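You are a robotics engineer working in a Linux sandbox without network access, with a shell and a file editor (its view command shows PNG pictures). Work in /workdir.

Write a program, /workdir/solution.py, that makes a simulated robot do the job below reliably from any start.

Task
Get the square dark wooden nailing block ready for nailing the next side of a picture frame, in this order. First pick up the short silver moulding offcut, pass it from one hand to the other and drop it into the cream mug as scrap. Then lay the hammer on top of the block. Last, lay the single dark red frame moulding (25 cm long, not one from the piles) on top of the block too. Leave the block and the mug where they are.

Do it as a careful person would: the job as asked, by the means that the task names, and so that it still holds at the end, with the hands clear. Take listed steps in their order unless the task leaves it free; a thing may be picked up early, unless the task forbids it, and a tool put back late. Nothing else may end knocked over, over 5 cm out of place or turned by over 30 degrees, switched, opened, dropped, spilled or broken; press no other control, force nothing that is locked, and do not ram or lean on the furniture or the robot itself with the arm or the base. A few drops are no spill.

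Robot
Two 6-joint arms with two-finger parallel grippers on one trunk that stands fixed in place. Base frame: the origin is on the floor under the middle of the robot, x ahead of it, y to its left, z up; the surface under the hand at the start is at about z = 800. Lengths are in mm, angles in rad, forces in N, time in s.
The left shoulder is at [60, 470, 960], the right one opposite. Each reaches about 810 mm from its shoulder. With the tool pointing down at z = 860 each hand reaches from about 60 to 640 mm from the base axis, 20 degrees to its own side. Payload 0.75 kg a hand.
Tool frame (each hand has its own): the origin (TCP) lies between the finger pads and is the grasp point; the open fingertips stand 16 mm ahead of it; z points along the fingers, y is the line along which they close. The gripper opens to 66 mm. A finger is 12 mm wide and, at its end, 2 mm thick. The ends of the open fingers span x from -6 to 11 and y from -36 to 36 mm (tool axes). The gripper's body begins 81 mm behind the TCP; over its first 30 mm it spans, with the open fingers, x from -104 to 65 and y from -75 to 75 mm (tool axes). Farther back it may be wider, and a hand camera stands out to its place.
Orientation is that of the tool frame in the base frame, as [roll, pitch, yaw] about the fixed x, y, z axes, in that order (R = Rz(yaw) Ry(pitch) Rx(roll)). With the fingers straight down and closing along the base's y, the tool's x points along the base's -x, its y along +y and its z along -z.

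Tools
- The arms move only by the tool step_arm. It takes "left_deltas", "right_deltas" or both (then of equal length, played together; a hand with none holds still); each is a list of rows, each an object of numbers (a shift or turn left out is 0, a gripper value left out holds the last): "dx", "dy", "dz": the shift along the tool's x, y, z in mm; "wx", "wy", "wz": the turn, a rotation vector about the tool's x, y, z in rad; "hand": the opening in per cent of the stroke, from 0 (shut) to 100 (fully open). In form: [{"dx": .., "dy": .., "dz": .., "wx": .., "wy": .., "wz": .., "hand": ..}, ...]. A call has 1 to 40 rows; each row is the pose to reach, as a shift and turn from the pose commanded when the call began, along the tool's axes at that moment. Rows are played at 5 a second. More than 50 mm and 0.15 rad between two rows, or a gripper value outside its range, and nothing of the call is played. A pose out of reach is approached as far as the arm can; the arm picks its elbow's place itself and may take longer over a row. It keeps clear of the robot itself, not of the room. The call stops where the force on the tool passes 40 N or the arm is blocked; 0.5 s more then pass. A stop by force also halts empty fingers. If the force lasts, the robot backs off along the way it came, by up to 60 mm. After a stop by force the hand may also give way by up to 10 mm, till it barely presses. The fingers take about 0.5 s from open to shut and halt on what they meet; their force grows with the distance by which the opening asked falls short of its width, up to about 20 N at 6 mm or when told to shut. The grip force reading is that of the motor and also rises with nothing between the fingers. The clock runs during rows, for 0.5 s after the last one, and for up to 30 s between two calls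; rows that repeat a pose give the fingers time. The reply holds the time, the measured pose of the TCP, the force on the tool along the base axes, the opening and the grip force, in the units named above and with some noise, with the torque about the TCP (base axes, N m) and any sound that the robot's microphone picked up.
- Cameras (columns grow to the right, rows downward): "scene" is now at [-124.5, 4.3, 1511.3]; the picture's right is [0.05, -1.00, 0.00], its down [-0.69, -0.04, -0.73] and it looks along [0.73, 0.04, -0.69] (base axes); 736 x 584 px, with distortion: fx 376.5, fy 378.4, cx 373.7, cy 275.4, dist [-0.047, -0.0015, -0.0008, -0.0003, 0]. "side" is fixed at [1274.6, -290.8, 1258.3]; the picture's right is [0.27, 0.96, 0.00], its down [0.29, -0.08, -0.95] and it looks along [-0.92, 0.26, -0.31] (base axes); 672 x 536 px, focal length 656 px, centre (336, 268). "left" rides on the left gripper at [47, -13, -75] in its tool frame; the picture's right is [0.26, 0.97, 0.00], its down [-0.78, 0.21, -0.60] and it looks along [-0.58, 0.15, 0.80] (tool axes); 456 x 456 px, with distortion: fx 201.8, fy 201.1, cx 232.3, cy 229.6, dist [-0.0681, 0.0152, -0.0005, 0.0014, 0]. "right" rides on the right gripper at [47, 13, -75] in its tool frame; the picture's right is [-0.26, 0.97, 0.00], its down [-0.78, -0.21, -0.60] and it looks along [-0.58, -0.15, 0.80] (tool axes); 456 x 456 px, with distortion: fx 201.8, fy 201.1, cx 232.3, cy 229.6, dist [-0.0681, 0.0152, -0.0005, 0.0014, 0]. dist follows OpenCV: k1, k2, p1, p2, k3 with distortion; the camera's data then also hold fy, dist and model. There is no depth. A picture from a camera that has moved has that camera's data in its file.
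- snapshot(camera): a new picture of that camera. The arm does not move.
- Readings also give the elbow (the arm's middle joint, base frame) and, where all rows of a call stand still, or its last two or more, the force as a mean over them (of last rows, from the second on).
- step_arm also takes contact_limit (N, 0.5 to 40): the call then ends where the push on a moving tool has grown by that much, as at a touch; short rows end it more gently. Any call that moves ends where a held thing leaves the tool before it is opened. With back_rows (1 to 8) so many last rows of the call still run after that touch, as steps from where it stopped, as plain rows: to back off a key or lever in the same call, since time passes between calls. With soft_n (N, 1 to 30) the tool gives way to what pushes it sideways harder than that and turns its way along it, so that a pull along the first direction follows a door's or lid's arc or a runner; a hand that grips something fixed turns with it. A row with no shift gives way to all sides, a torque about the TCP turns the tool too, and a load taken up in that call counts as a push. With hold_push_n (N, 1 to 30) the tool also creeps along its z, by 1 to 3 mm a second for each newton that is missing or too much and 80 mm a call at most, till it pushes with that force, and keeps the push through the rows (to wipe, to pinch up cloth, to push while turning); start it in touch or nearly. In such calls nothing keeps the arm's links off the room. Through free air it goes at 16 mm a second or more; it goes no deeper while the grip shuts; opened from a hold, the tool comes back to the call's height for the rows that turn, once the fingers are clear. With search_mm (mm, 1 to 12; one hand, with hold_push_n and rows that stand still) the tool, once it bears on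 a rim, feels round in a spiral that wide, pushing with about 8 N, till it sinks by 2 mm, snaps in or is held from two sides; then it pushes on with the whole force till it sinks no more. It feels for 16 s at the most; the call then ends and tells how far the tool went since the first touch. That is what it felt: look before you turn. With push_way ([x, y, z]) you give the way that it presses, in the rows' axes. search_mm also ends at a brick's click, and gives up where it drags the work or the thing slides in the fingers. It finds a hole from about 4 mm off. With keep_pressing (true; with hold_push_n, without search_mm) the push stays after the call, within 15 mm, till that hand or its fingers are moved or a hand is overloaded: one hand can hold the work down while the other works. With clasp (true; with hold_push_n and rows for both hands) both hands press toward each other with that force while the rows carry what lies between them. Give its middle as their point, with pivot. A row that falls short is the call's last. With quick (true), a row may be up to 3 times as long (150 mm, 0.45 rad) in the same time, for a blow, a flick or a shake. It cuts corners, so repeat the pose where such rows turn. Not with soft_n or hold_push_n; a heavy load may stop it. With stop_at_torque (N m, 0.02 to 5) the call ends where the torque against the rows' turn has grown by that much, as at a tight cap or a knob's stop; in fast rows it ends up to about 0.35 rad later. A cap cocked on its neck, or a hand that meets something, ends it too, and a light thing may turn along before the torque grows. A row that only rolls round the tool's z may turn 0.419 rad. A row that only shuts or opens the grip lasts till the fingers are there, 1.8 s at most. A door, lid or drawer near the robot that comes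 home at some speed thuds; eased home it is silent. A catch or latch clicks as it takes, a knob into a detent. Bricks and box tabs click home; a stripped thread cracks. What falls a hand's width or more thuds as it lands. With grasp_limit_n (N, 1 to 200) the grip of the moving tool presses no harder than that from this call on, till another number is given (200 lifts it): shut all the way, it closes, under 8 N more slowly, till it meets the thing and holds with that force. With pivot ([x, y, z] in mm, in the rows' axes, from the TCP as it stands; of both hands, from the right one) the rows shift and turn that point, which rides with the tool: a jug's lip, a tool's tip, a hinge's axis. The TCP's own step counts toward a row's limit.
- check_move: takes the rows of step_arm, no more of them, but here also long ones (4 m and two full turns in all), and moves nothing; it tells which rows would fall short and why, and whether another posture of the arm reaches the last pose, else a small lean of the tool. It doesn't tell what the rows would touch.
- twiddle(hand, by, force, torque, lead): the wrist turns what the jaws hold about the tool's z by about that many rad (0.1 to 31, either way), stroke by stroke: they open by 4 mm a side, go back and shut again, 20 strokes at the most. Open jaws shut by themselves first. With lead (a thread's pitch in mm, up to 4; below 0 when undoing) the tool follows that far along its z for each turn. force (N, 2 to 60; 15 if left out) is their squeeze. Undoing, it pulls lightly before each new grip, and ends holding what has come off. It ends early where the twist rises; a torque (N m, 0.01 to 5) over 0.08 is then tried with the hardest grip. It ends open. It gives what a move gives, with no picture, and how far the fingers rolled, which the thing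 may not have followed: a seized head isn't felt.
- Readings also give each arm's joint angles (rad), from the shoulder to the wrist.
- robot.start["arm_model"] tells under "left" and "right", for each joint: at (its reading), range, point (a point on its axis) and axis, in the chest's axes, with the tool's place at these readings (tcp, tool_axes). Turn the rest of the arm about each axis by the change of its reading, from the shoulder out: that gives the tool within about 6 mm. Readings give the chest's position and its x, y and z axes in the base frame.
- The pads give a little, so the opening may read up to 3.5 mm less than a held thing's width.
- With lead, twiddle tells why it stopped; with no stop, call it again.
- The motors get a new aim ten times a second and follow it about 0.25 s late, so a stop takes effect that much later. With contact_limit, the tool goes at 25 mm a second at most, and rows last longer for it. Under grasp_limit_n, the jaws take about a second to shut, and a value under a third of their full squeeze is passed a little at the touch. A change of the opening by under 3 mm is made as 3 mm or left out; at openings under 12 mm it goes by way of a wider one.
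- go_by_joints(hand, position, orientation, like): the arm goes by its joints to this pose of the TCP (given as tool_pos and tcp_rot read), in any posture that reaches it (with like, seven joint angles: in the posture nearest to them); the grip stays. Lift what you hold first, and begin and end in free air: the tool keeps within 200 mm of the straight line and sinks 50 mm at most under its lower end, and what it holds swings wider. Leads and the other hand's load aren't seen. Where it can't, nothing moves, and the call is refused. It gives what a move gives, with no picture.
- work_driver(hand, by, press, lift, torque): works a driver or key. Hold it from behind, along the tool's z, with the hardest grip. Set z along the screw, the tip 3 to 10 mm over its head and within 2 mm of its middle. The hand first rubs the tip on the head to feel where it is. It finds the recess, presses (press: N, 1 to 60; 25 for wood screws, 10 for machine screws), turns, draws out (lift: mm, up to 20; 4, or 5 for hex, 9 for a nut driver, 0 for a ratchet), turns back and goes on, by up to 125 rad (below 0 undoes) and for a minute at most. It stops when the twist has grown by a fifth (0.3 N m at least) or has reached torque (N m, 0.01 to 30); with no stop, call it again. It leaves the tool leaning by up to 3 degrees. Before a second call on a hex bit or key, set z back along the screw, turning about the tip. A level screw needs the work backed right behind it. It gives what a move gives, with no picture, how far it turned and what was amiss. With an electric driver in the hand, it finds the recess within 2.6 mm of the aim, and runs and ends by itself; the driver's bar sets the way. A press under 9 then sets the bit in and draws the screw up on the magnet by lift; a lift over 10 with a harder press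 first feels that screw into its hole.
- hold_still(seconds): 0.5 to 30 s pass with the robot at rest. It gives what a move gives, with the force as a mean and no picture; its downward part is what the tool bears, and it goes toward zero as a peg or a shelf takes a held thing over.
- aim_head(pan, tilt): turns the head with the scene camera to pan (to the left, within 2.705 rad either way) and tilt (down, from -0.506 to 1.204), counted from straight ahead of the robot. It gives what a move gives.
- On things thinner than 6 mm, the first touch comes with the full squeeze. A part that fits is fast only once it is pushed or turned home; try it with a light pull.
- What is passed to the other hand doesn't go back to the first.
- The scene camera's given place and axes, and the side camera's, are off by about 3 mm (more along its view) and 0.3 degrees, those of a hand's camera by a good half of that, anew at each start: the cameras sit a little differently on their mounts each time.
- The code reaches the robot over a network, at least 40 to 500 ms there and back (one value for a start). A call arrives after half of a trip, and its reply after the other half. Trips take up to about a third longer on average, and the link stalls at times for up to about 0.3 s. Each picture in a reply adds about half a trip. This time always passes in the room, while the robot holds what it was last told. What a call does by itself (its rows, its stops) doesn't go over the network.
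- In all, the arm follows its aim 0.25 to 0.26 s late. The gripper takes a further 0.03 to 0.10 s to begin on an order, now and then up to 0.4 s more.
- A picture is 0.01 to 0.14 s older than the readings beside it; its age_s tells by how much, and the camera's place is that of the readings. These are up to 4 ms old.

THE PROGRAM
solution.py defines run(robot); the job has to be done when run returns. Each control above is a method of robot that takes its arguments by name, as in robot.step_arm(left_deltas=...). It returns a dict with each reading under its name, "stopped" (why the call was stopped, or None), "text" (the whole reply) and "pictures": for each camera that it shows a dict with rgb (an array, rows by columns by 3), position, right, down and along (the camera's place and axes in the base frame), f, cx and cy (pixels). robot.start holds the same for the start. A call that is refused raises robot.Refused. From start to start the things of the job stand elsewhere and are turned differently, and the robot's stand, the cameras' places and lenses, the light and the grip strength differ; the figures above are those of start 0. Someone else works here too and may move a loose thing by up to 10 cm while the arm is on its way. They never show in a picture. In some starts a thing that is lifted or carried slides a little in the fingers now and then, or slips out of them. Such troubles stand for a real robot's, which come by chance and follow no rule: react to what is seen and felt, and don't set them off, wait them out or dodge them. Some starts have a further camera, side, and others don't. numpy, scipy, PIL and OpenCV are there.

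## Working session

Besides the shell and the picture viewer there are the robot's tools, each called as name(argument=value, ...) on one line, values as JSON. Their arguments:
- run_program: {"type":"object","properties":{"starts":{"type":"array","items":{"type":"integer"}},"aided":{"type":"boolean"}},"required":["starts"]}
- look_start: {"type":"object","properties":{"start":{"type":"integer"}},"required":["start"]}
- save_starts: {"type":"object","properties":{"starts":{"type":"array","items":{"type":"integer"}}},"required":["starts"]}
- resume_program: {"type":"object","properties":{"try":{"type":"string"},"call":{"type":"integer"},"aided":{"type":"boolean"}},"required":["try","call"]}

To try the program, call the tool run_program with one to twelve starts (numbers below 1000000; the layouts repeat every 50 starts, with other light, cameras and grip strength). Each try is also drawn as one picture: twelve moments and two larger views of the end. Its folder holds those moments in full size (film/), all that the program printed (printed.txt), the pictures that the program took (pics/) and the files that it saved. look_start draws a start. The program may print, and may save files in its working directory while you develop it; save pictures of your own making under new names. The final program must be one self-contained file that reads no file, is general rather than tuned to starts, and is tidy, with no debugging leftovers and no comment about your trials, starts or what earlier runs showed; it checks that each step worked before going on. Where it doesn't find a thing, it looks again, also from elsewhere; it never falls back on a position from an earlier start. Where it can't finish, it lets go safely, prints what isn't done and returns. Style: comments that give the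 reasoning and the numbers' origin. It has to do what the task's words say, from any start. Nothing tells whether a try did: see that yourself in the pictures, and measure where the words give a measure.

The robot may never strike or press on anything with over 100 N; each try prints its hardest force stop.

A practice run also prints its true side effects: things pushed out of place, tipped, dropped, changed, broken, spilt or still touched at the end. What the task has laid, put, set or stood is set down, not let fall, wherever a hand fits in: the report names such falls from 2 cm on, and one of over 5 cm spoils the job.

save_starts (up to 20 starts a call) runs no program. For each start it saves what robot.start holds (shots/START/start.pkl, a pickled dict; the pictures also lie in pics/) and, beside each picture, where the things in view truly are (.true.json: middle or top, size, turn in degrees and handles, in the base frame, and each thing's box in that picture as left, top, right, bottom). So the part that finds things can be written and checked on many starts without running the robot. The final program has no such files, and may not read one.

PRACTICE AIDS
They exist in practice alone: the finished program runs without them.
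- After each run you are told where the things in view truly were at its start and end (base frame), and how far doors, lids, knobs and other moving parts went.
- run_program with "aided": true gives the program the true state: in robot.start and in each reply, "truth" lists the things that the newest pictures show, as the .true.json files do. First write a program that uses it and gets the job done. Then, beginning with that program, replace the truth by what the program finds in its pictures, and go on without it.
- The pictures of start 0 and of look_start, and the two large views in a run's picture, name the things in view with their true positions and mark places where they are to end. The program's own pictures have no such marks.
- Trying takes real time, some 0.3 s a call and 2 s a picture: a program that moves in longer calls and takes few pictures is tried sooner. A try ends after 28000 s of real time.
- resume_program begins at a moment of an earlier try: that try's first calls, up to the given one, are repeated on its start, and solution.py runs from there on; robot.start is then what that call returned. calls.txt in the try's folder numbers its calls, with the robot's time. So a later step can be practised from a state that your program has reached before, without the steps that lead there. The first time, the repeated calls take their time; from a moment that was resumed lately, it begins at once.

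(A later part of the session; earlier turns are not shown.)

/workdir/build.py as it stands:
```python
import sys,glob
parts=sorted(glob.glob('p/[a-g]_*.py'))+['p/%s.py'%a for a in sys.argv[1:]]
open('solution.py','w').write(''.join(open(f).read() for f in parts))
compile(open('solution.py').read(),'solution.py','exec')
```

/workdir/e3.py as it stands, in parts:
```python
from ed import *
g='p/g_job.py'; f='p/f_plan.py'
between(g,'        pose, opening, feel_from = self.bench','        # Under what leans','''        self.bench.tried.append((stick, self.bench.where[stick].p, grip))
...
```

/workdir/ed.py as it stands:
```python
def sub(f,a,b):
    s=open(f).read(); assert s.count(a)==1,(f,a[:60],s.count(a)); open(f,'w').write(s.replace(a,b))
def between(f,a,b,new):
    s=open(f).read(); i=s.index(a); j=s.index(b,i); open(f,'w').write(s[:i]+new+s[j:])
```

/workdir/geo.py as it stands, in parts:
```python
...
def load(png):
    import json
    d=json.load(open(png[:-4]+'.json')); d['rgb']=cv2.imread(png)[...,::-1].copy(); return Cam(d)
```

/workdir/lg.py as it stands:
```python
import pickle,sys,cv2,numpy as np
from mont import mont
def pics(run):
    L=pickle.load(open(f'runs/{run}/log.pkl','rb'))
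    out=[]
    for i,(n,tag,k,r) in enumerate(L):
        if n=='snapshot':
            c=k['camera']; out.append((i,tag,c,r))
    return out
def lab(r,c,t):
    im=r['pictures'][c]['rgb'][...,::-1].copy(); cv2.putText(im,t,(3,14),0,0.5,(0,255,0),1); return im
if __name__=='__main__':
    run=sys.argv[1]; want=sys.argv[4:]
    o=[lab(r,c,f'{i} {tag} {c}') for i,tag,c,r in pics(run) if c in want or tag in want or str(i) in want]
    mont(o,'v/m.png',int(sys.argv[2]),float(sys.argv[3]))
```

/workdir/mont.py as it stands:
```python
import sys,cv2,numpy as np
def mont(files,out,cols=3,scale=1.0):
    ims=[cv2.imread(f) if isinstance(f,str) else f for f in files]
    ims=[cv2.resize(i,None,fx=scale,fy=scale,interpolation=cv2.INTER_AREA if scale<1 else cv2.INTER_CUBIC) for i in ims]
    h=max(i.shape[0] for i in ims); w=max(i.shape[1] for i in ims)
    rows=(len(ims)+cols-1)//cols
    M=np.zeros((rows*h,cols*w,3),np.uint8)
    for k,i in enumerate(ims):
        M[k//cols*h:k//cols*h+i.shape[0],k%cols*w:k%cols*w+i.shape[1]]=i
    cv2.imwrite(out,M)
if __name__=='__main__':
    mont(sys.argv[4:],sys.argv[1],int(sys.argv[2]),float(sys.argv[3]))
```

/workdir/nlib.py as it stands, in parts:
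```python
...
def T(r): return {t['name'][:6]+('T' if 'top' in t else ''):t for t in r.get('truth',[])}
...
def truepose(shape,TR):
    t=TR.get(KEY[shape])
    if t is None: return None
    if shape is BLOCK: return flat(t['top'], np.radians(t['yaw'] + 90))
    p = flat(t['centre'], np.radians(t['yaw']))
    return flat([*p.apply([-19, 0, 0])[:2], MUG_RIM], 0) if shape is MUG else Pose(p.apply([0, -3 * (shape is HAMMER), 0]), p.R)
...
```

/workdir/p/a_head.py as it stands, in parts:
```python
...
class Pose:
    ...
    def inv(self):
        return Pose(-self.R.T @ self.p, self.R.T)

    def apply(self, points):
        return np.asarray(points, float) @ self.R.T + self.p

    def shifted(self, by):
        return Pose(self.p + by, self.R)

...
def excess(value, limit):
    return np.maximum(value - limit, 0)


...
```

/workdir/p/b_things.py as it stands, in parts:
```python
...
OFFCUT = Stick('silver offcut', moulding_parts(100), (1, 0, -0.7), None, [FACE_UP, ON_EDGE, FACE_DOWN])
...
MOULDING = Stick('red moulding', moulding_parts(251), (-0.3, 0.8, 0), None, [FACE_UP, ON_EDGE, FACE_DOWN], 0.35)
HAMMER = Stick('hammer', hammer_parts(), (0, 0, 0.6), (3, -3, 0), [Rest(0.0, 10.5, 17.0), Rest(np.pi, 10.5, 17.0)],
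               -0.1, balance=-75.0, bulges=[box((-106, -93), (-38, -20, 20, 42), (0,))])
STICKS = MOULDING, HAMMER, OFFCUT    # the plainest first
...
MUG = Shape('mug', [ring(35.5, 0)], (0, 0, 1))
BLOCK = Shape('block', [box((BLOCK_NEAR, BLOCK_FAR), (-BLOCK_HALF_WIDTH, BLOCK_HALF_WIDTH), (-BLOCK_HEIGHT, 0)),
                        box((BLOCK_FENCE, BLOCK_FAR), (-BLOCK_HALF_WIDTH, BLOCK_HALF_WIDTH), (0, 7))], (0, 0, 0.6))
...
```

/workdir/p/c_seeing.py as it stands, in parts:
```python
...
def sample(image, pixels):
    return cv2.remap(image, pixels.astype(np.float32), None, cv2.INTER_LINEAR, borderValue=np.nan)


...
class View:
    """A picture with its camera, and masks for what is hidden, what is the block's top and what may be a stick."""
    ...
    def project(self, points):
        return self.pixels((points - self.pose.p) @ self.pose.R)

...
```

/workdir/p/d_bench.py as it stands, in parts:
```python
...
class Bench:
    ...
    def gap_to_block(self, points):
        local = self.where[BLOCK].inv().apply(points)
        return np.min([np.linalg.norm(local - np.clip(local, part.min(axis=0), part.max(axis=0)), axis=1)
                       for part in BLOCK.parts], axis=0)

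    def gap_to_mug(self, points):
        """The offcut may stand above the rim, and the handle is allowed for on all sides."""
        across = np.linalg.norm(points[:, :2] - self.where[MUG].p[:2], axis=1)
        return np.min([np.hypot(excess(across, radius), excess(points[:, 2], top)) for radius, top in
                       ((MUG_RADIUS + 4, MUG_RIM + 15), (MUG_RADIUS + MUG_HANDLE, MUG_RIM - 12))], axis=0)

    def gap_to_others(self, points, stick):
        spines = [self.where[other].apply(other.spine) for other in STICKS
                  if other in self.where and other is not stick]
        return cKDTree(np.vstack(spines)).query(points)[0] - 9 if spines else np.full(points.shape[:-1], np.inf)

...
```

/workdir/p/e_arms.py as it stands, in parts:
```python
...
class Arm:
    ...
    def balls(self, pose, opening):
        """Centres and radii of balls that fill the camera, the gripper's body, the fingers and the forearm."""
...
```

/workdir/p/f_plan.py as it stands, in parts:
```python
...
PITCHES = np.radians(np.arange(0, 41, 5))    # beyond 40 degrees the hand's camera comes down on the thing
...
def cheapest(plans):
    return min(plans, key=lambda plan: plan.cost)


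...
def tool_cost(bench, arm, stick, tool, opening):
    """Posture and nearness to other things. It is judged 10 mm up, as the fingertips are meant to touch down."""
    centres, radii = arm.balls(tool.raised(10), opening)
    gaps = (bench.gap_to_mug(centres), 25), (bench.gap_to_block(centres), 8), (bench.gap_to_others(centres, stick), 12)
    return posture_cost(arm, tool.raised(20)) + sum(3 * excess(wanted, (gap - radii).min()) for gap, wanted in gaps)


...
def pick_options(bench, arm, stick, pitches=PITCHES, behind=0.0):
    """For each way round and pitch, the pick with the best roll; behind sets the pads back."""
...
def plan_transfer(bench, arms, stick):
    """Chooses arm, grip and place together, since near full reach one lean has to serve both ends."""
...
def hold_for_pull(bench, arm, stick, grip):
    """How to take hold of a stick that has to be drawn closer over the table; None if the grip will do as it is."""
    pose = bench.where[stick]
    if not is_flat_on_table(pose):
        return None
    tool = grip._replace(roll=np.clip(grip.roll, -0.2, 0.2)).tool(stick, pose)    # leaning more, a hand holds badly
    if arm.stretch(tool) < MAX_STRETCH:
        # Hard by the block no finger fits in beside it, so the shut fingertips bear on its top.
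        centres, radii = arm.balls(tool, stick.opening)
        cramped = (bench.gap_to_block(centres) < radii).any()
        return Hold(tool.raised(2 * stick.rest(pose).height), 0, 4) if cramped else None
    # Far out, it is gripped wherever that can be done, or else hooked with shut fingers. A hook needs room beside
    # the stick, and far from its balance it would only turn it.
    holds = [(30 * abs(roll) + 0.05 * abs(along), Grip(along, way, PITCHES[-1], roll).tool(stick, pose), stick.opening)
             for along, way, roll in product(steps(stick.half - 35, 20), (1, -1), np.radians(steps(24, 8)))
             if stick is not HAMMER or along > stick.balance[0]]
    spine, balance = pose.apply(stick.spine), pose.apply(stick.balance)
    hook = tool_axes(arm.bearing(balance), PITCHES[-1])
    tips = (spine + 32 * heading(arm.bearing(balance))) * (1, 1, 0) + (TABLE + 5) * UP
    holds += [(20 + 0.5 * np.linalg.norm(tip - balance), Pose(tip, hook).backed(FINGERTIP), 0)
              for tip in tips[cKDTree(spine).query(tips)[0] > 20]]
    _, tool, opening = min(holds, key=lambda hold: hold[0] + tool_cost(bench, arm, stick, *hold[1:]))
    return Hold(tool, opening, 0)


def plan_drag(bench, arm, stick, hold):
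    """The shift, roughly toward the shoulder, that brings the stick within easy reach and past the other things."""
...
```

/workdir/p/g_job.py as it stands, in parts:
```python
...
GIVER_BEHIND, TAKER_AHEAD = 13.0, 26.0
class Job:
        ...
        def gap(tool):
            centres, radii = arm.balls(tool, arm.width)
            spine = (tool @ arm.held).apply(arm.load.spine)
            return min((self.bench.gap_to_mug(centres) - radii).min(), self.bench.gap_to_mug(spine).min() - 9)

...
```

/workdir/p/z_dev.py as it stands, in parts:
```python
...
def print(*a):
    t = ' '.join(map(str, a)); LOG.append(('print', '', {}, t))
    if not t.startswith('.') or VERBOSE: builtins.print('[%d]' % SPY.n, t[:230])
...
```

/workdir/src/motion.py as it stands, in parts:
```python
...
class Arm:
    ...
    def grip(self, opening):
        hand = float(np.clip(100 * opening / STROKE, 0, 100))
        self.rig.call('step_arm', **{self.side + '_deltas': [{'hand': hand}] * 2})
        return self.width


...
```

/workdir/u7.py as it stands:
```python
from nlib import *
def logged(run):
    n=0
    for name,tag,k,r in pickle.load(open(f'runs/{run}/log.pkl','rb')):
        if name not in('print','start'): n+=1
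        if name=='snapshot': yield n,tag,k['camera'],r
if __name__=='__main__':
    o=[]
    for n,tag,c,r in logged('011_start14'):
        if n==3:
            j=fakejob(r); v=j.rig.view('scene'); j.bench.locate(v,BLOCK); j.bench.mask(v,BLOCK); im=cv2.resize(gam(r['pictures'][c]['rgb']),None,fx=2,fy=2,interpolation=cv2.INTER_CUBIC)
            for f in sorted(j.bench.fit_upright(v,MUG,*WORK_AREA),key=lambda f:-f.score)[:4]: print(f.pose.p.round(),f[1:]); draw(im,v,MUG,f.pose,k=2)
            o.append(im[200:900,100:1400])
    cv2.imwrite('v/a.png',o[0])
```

View /workdir/v/m.png

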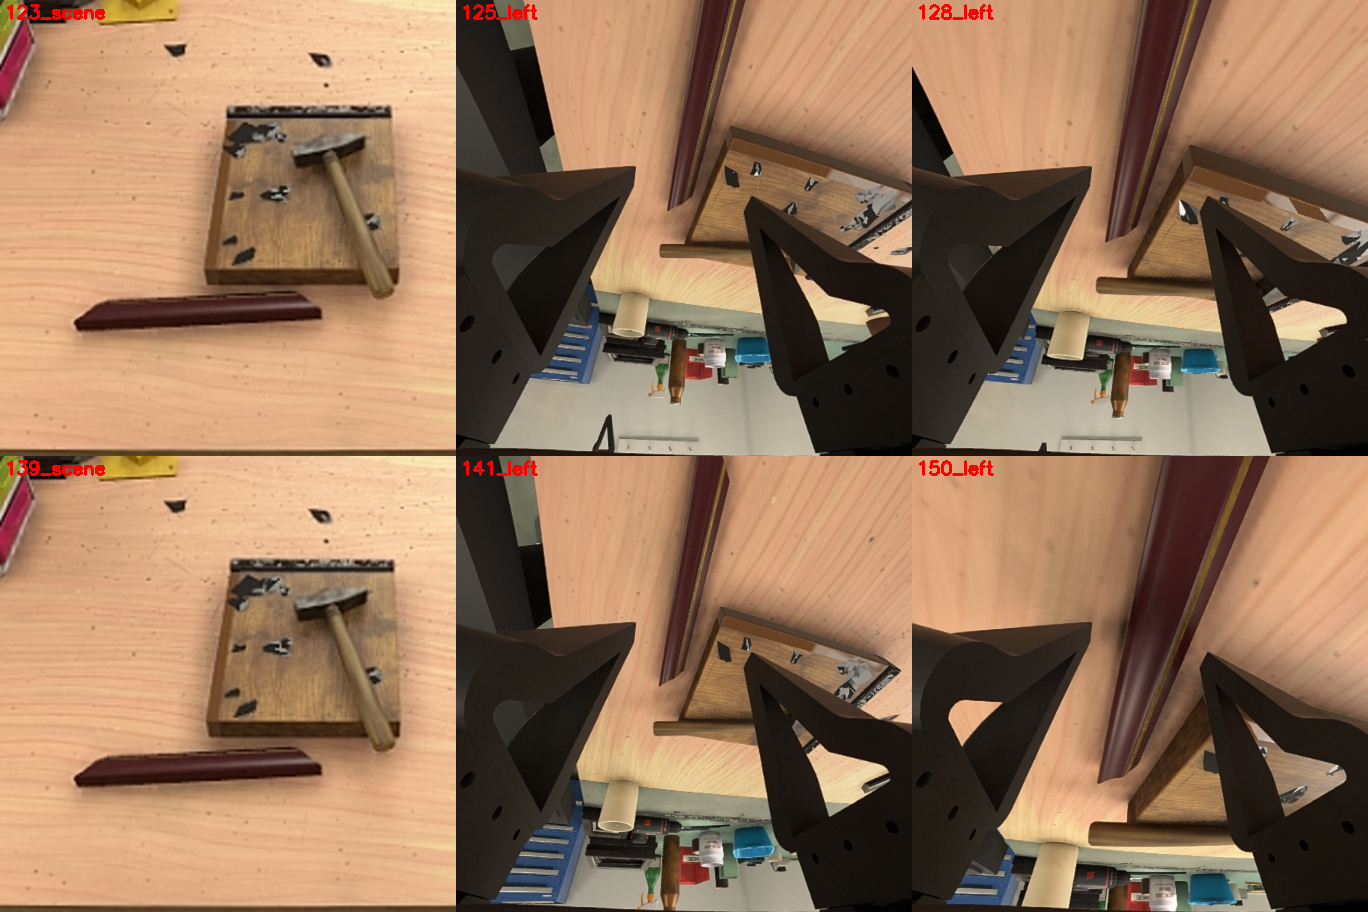

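```bash
cd /workdir && ls shots | tr '\n' ' '; echo; ls shots/0 shots/0/pics; cat u28.py | head -30; cat shots/30/pics/000_scene.true.json | head -c 900
```

```text
0 1 10 11 12 13 14 15 16 17 18 19 2 20 21 22 23 24 25 26 27 28 29 3 30 31 32 33 34 35 36 37 38 39 4 5 50 51 52 53 54 55 56 57 58 59 6 60 61 62 63 64 65 66 67 68 69 7 70 71 72 73 74 75 76 77 78 79 8 80 81 82 83 84 85 86 87 88 89 9 
shots/0:
pics
start.pkl

shots/0/pics:
000_left.json
000_left.png
000_left.true.json
000_right.json
000_right.png
000_right.true.json
000_scene.json
000_scene.png
000_scene.true.json
000_side.json
000_side.png
000_side.true.json
# difference pictures of the block's top
from nlib import *
from u7 import logged
import os
def surveys(pat):
    for d in sorted(glob.glob('runs/'+pat)):
        if not os.path.exists(d+'/log.pkl'): continue
        try: S=[(n,r) for n,tag,c,r in logged(d[5:]) if tag=='survey']
        except Exception as e: continue
        if S: yield d[5:],S
if __name__=='__main__':
  o=[]
  for run,S in surveys(sys.argv[1]):
    j=fakejob(S[0][1]); v0=j.rig.view('scene'); j.bench.locate(v0,BLOCK); b0=j.bench.where[BLOCK]
    for n,r in S[1:]:
        t=truepose(HAMMER,T(r))
        if t is None or t.p[2]<835: continue
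        j.rig.robot.pic=r; j.rig.reading=r['reading']; v=j.rig.view('scene'); j.bench.locate(v,BLOCK); b=j.bench.where[BLOCK]
        g=np.stack(np.meshgrid(np.arange(140,-130,-1.5),np.arange(115,-115,-1.5),[0],indexing='ij'),-1)[:,:,0].astype(float)
        A=sample(v0.log,v0.project(b0.apply(g))); B=sample(v.log,v.project(b.apply(g)))
        D=B-A
        im=np.hstack([gam(np.clip(np.exp(B)-10,0,255)),np.clip(128+300*D[...,::-1],0,255).astype(np.uint8)])
        im=np.ascontiguousarray(im); cv2.putText(im,f'{run} {n}',(3,12),0,0.4,(0,255,0),1); o.append(im); break
  mont(o,'v/m.png',5,1.0)
{"time_s": 0.0, "things": [{"name": "silver moulding offcut", "centre": [356.0, 434.0, 809.0], "size": [100.0, 30.0, 18.0], "yaw": 158.0, "tilt": 0, "foot_top_z": [800.0, 818.0], "box": [136, 372, 174, 414]}, {"name": "mug", "centre": [334.0, -356.0, 847.0], "size": [116.0, 78.0, 95.0], "yaw": -88.0, "tilt": 0, "foot_top_z": [800.0, 895.0], "handles": [[336.0, -409.0, 855.0]], "box": [500, 353, 561, 411]}, {"name": "hammer", "centre": [583.0, -209.0, 810.0], "size": [234.0, 87.0, 21.0], "yaw": -88.0, "tilt": 0, "foot_top_z": [800.0, 821.0], "handles": [[582.0, -261.0, 810.0]], "box": [395, 300, 485, 330]}, {"name": "nailing block", "top": [522.0, 50.0, 830.0], "size": [190.0, 220.0], "yaw": -91.0}, {"name": "twenty-five centimetre red frame moulding", "centre": [370.0, 155.0, 809.0], "size": [251.0, 30.0, 18.0], "yaw": -87.0, "tilt": 0, "foot_top_z": [800.0, 818.0], "box": [230, 376, 349
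```

```bash
cd /workdir && cat nlib.py | head -40; cat > u40.py <<'E'
# planned grips from true places: clearance to the block, planned places
from nlib import *
import json,pickle
from u28 import truepose,T
def world(s):
    st=pickle.load(open(f'shots/{s}/start.pkl','rb')); TR={}
    for cam in ('scene','left','right','side'):
        try: TR.update(T({'truth':json.load(open(f'shots/{s}/pics/000_{cam}.true.json'))['things']}))
        except FileNotFoundError: pass
    class R: start=st; Refused=Exception
    j=Job(R())
    for sh in (BLOCK,MUG,*STICKS):
        p=truepose(sh,TR)
        if p is not None: j.bench.where[sh]=p
    return j
def clear(b,arm,stick,grip):
    tool=grip.tool(stick,b.where[stick]); c,r=arm.balls(tool,stick.opening); return (b.gap_to_block(c)-r).min()
if __name__=='__main__':
  for s in range(40):
    j=world(s); b=j.bench
    if len(b.where)<5: print(s,'missing'); continue
    giver=j.rig.arms[0]; p=cheapest(pick_options(b,giver,OFFCUT,PITCHES,GIVER_BEHIND)); out='%2d blk %s off %3.0f'%(s,b.where[BLOCK].p[:2],clear(b,giver,OFFCUT,p.grip))
    b.where.pop(OFFCUT)
    for st in (HAMMER,MOULDING):
        t=plan_transfer(b,j.rig.arms,st); q=b.where[BLOCK].inv()@t.place; h=hold_for_pull(b,t.arm,st,t.grip)
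        out+=' | %s %s cl %3.0f c%4.0f p%2.0f r%3.0f (%4.0f %4.0f %4.0f)%s'%(st.name[:3],t.arm.side[0],clear(b,t.arm,st,t.grip),t.cost,*np.degrees([t.grip.pitch,t.grip.roll]),*q.p[:2],np.degrees(q.yaw),' PULL' if h else '     ')
        b.where[st]=t.place
    print(out)
E
time python u40.py
```

```text
import glob,pickle,time,sys
for f in sorted(glob.glob('p/[a-g]_*.py')): exec(compile(open(f).read(),f,'exec'))
from mont import mont
from lg import pics
def runs(pat):
    for d in sorted(glob.glob('runs/'+pat)):
        yield d[5:],pics(d[5:])
def T(r): return {t['name'][:6]+('T' if 'top' in t else ''):t for t in r.get('truth',[])}
KEY={OFFCUT:'silver',MOULDING:'twenty',HAMMER:'hammer',MUG:'mug',BLOCK:'nailinT'}
def truepose(shape,TR):
    t=TR.get(KEY[shape])
    if t is None: return None
    if shape is BLOCK: return flat(t['top'], np.radians(t['yaw'] + 90))
    p = flat(t['centre'], np.radians(t['yaw']))
    return flat([*p.apply([-19, 0, 0])[:2], MUG_RIM], 0) if shape is MUG else Pose(p.apply([0, -3 * (shape is HAMMER), 0]), p.R)
def gam(im): return np.ascontiguousarray((255*(im[...,::-1]/255.)**0.7).astype(np.uint8))
def draw(im,v,shape,pose,col=(0,255,0),k=1):
    pts,_=v.outline(shape,pose,160)
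    for p in v.project(pose.apply(pts)): cv2.circle(im,tuple(int(x) for x in ((p+.5)*k).round()),0 if k<2 else 1,col,-1)
class FakeRobot:
    class Refused(Exception): pass
    def __init__(s,start): s.start=start
    def snapshot(s,camera): return s.pic
def fakejob(r=None):
    rb=FakeRobot(pickle.load(open('shots/0/start.pkl','rb'))); j=Job(rb)
    if r: rb.pic=r; j.rig.reading=r['reading']
    return j
 0 blk [522. 100.] off 166 | ham r cl  31 c  31 p40 r  0 (   5  -30   15)      | red l cl  25 c  16 p 0 r  0 ( -35   45    5)     
 1 blk [522.  50.] off 203 | ham r cl  59 c  30 p25 r  0 (   5  -30   15)      | red l cl 143 c  21 p10 r  0 ( -35   45 -175)     
 2 blk [522.  50.] off 179 | ham r cl  96 c  25 p25 r  0 (   5  -30   15)      | red l cl  77 c  19 p10 r  0 ( -35   45    5)     
 3 blk [522.  50.] off 198 | ham r cl  76 c  62 p 0 r 20 (   5  -45    5) PULL | red l cl  37 c  19 p 5 r  0 ( -35   45  -10)     
 4 blk [522.   0.] off  94 | ham r cl 181 c  23 p40 r  0 ( -20  -45 -175)      | red l cl 144 c  23 p25 r  0 ( -35   45    5)     
 5 blk [572.  50.] off  81 | ham r cl 147 c  28 p30 r  0 (   5  -30   15)      | red l cl 102 c  25 p20 r  0 ( -35   45 -175)     
 6 blk [572.  50.] off 119 | ham r cl 219 c  47 p40 r  0 ( -60  -65 -160)      | red l cl 193 c  24 p30 r  0 ( -30   45 -165)     
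 7 blk [522. 100.] off 143 | ham r cl 140 c  58 p40 r  0 ( -70  -65 -155)      | red l cl 102 c  23 p 0 r  0 ( -30   55 -165)     
 8 blk [522.  50.] off 189 | ham r cl  41 c  29 p40 r  0 (  10  -20   10)      | red l cl  84 c  26 p 5 r  0 ( -35   55   -0)     
 9 blk [522.  50.] off  84 | ham r cl  62 c  28 p40 r  0 (  50  -25   15)      | red l cl  87 c  20 p10 r  0 ( -35   45   -0)     
10 blk [522.   0.] off 158 | ham r cl 154 c  22 p40 r  0 ( -20  -45 -175)      | red l cl 156 c  25 p25 r  0 ( -35   45 -175)     
11 blk [522.   0.] off 195 | ham r cl  90 c  22 p10 r  0 (   5  -45    5)      | red l cl 154 c  21 p20 r  0 ( -35   45  170)     
12 blk [572.  50.] off 168 | ham r cl 179 c  47 p40 r  0 ( -60  -65 -160)      | red l cl  90 c  23 p30 r  0 ( -30   45   15)     
13 blk [522.   0.] off 141 | ham r cl  32 c  21 p10 r  0 (   5  -45    5)      | red l cl 137 c  23 p20 r  0 ( -35   45  170)     
14 blk [522.  50.] off 178 | ham r cl 103 c  31 p40 r  0 ( -25  -55 -165)      | red l cl 115 c  19 p10 r  0 ( -30   45 -165)     
15 blk [522. 100.] off 180 | ham r cl  96 c 126 p40 r-24 ( -70  -65 -155) PULL | red l cl  98 c  22 p 0 r  0 ( -30   55   15)     
16 blk [522.  50.] off 152 | ham r cl 133 c  34 p40 r  0 ( -25  -55 -165)      | red l cl 155 c  17 p10 r  0 ( -30   45 -165)     
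17 blk [522. 100.] off 197 | ham l cl  26 c  32 p40 r -8 ( -20  -25  165)      | red l cl  97 c  23 p 0 r  0 ( -35   50   -5)     
18 blk [572.  50.] off 171 | ham r cl 204 c  47 p40 r  0 ( -60  -65 -160)      | red l cl  88 c  24 p30 r  0 ( -30   45 -165)     
19 blk [522.   0.] off 178 | ham r cl  70 c  26 p30 r  0 (  70  -35   10)      | red l cl  43 c  22 p20 r  0 ( -35   45  170)     
20 blk [522.   0.] off 236 | ham r cl  92 c  21 p40 r  0 ( -20  -45 -175)      | red l cl  72 c  23 p25 r  0 ( -35   45    5)     
21 blk [522.  50.] off 203 | ham r cl  84 c  27 p25 r  0 (   5  -30   15)      | red l cl   9 c  20 p10 r  0 ( -35   45    5)     
22 blk [522.  50.] off 185 | ham r cl  78 c  27 p25 r  0 (   5  -30   15)      | red l cl   6 c  21 p 5 r -4 ( -35   45    5)     
23 blk [572.  50.] off 131 | ham r cl 137 c  47 p40 r  0 ( -60  -65 -160)      | red l cl  81 c  24 p30 r  0 ( -30   45 -165)     
24 blk [572.  50.] off 142 | ham r cl  18 c  30 p40 r  0 (   5  -25   15)      | red l cl 126 c  27 p20 r  0 ( -35   50    5)     
25 blk [522.  50.] off 191 | ham r cl  86 c  26 p25 r  0 (   5  -30   15)      | red l cl  67 c  19 p10 r  0 ( -35   45    5)     
26 blk [522.   0.] off 115 | ham r cl  71 c  25 p25 r  0 (  55  -35   10)      | red l cl 127 c  25 p20 r  0 ( -35   45   -5)     
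27 blk [522.  50.] off 213 | ham r cl  98 c  38 p15 r -4 (   5  -30   15)      | red l cl 139 c  19 p10 r  0 ( -35   45    5)     
28 blk [522. 100.] off 146 | ham r cl 138 c  39 p35 r  0 (   5  -30   15)      | red l cl  37 c  16 p 0 r  0 ( -35   45 -175)     
29 blk [522.  50.] off 183 | ham r cl 109 c  36 p40 r  0 ( -25  -55 -165)      | red l cl 155 c  20 p10 r  0 ( -30   45   15)     
30 blk [522.  50.] off 224 | ham r cl  86 c  33 p40 r  0 ( -25  -55 -165)      | red l cl   4 c  33 p25 r  0 ( -30   45   15)     
31 blk [522.  50.] off 222 | ham r cl  87 c  25 p25 r  0 (   5  -30   15)      | red l cl 115 c  20 p10 r  0 ( -35   45    5)     
32 blk [522. 100.] off  98 | ham r cl 199 c  59 p40 r  0 ( -70  -65 -155)      | red l cl  14 c  20 p 0 r  0 ( -30   55   15)     
33 blk [522.   0.] off 135 | ham r cl  27 c  21 p40 r  0 ( -20  -45 -175)      | red l cl 117 c  22 p25 r  0 ( -35   45    5)     
34 blk [522.  50.] off 202 | ham r cl 179 c  39 p40 r  0 ( -25  -55 -165)      | red l cl 107 c  20 p10 r  0 ( -30   45 -165)     
35 blk [522.  50.] off 225 | ham r cl  90 c  34 p40 r  0 ( -25  -55 -165)      | red l cl 104 c  19 p10 r  0 ( -30   45   15)     
36 blk [572.  50.] off  82 | ham r cl 114 c  29 p40 r  0 (   5  -25   15)      | red l cl 137 c  25 p20 r  0 ( -35   50 -175)     
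37 blk [522. 100.] off 211 | ham r cl  92 c  86 p35 r -4 (   5  -30   15)      | red l cl  59 c  17 p 0 r  0 ( -35   45 -175)     
38 blk [572.   0.] off 121 | ham r cl 115 c  24 p25 r  0 (   5  -25   15)      | red l cl  60 c  33 p35 r  0 ( -35   50 -175)     
39 blk [522.   0.] off 151 | ham r cl  90 c  22 p10 r  0 (   5  -45    5)      | red l cl  92 c  21 p20 r  0 ( -35   45  -10)     
real	1m3.949s
user	1m0.230s
sys	0m3.805s
```

```bash
cd /workdir && cat > u41.py <<'E'
from u40 import *
for s in map(int,sys.argv[1:]):
    j=world(s); b=j.bench; b.where.pop(OFFCUT)
    for st in (HAMMER,MOULDING):
        t=plan_transfer(b,j.rig.arms,st); h=hold_for_pull(b,t.arm,st,t.grip)
        if h:
            d=plan_drag(b,t.arm,st,h); print(s,st.name,b.where[st].p.round(),round(np.degrees(b.where[st].yaw)),'open',h.opening,'drag',d.round(),'cl',round(clear(b,t.arm,st,t.grip)),end=' -> ')
            b.where[st]=b.where[st].shifted(d); t=plan_transfer(b,j.rig.arms,st); print(round(clear(b,t.arm,st,t.grip)),'cost',round(t.cost))
        b.where[st]=t.place
E
python - <<'E'
from ed import *
sub('p/f_plan.py',"""        # Hard by the block no finger fits in beside it, so the shut fingertips bear on its top.
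""","""        # Hard by the block no finger fits in beside it, so the shut fingertips bear on its top. The 8 mm to spare
        # are for the hand's unknown lean and for its trailing its command.
""")
sub('p/f_plan.py',"(bench.gap_to_block(centres) < radii).any()","(bench.gap_to_block(centres) < radii + 8).any()")
E
python u41.py 30 22 21 32 3 15 37
```

```text
30 red moulding [370. 155. 809.] -87 open 0 drag [-128.   25.   -0.] cl 4 -> 116 cost 18
22 red moulding [472. 197. 809.] -8 open 0 drag [-49. 120.  -0.] cl 6 -> 108 cost 19
3 hammer [ 650. -239.  810.] -78 open 46.0 drag [-92. -92.  -0.] cl 76 -> 127 cost 28
15 hammer [ 650. -170.  810.] -84 open 46.0 drag [-109.  -70.   -0.] cl 96 -> 83 cost 57
```

```bash
cd /workdir && cat > u42.py <<'E'
from u40 import *
o=[]
for s in (30,5):
    st=pickle.load(open(f'shots/{s}/start.pkl','rb')); v=View(st['pictures']['scene'])
    g=np.stack(np.meshgrid(np.arange(500,120,-1.),np.arange(450,-450,-2.),[800],indexing='ij'),-1)[:,:,0].astype(float)
    im=gam(np.clip(np.exp(sample(v.log,v.project(g)))-10,0,255))
    for x in (200,250,300): cv2.line(im,(0,500-x),(60,500-x),(0,0,255),1); cv2.putText(im,str(x),(62,504-x),0,0.4,(0,0,255),1)
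    o.append(im)
cv2.imwrite('v/m.png',np.hstack(o))
E
python u42.py
```

```text
(no output)
```

View /workdir/v/m.png

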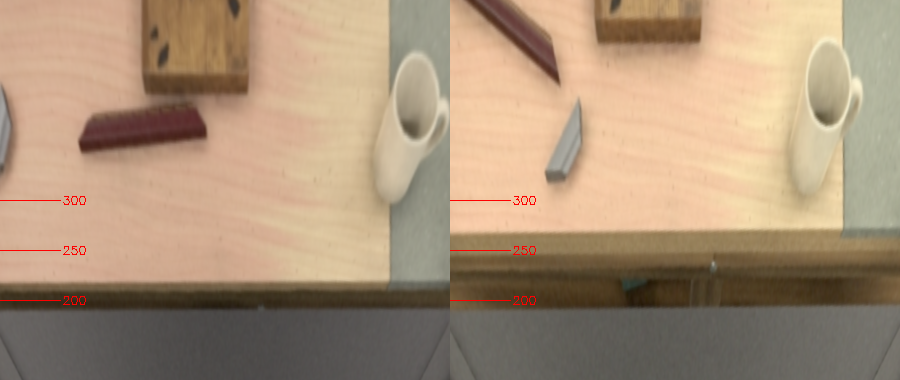

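```bash
cd /workdir && python - <<'E'
from ed import *
between('p/f_plan.py','def plan_drag(','    return min((-length','''def plan_drag(bench, arm, stick, hold):
    """A short shift toward the shoulder that brings the stick within easy reach and past the other things."""
    spine, balance = bench.where[stick].apply(stick.spine), bench.where[stick].apply(stick.balance)
    nearest = bench.where[BLOCK].p[0] - 215    # the table ends 300 mm before the block's middle

    def cost(drag):
        swept = np.vstack([spine + share * drag for share in (0.33, 0.67, 1)])
        gaps = bench.gap_to_mug(swept), bench.gap_to_block(swept), bench.gap_to_others(swept, stick)
        far = excess(np.linalg.norm((balance + drag - arm.shoulder)[:2]), 540)
        return (tool_cost(bench, arm, stick, hold.tool.shifted(drag), hold.opening) + 0.3 * far
                + sum(2 * excess(30, gap.min()) for gap in gaps)
                + 5 * excess(nearest, (balance + drag)[0]) + 0.02 * np.linalg.norm(drag))

''')
E
python u41.py 30 22 21 32 3 15 37; grep -n "Hold = " -A 52 p/f_plan.py | tail -22
```

```text
30 red moulding [370. 155. 809.] -87 open 0 drag [-62.  33.  -0.] cl 4 -> 64 cost 18
22 red moulding [472. 197. 809.] -8 open 0 drag [-26.  65.  -0.] cl 6 -> 59 cost 19
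3 hammer [ 650. -239.  810.] -78 open 46.0 drag [-92. -92.  -0.] cl 76 -> 127 cost 28
15 hammer [ 650. -170.  810.] -84 open 46.0 drag [-109.  -70.   -0.] cl 96 -> 83 cost 57
157-              for tip in tips[cKDTree(spine).query(tips)[0] > 20]]
158-    _, tool, opening = min(holds, key=lambda hold: hold[0] + tool_cost(bench, arm, stick, *hold[1:]))
159-    return Hold(tool, opening, 0)
160-
161-
162-def plan_drag(bench, arm, stick, hold):
163-    """A short shift toward the shoulder that brings the stick within easy reach and past the other things."""
164-    spine, balance = bench.where[stick].apply(stick.spine), bench.where[stick].apply(stick.balance)
165-    nearest = bench.where[BLOCK].p[0] - 215    # the table ends 300 mm before the block's middle
166-
167-    def cost(drag):
168-        swept = np.vstack([spine + share * drag for share in (0.33, 0.67, 1)])
169-        gaps = bench.gap_to_mug(swept), bench.gap_to_block(swept), bench.gap_to_others(swept, stick)
170-        far = excess(np.linalg.norm((balance + drag - arm.shoulder)[:2]), 540)
171-        return (tool_cost(bench, arm, stick, hold.tool.shifted(drag), hold.opening) + 0.3 * far
172-                + sum(2 * excess(30, gap.min()) for gap in gaps)
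173-                + 5 * excess(nearest, (balance + drag)[0]) + 0.02 * np.linalg.norm(drag))
174-
175-    return min((-length * heading(arm.bearing(balance) + swerve)
176-                for swerve, length in product(steps(0.6, 0.3), (70, 100, 130))), key=cost)
177-
178-
```

```bash
cd /workdir && python build.py && awk 'length>120' solution.py; md5sum solution.py
```

```text
aa257465f11149c122463029826865ae  solution.py
```

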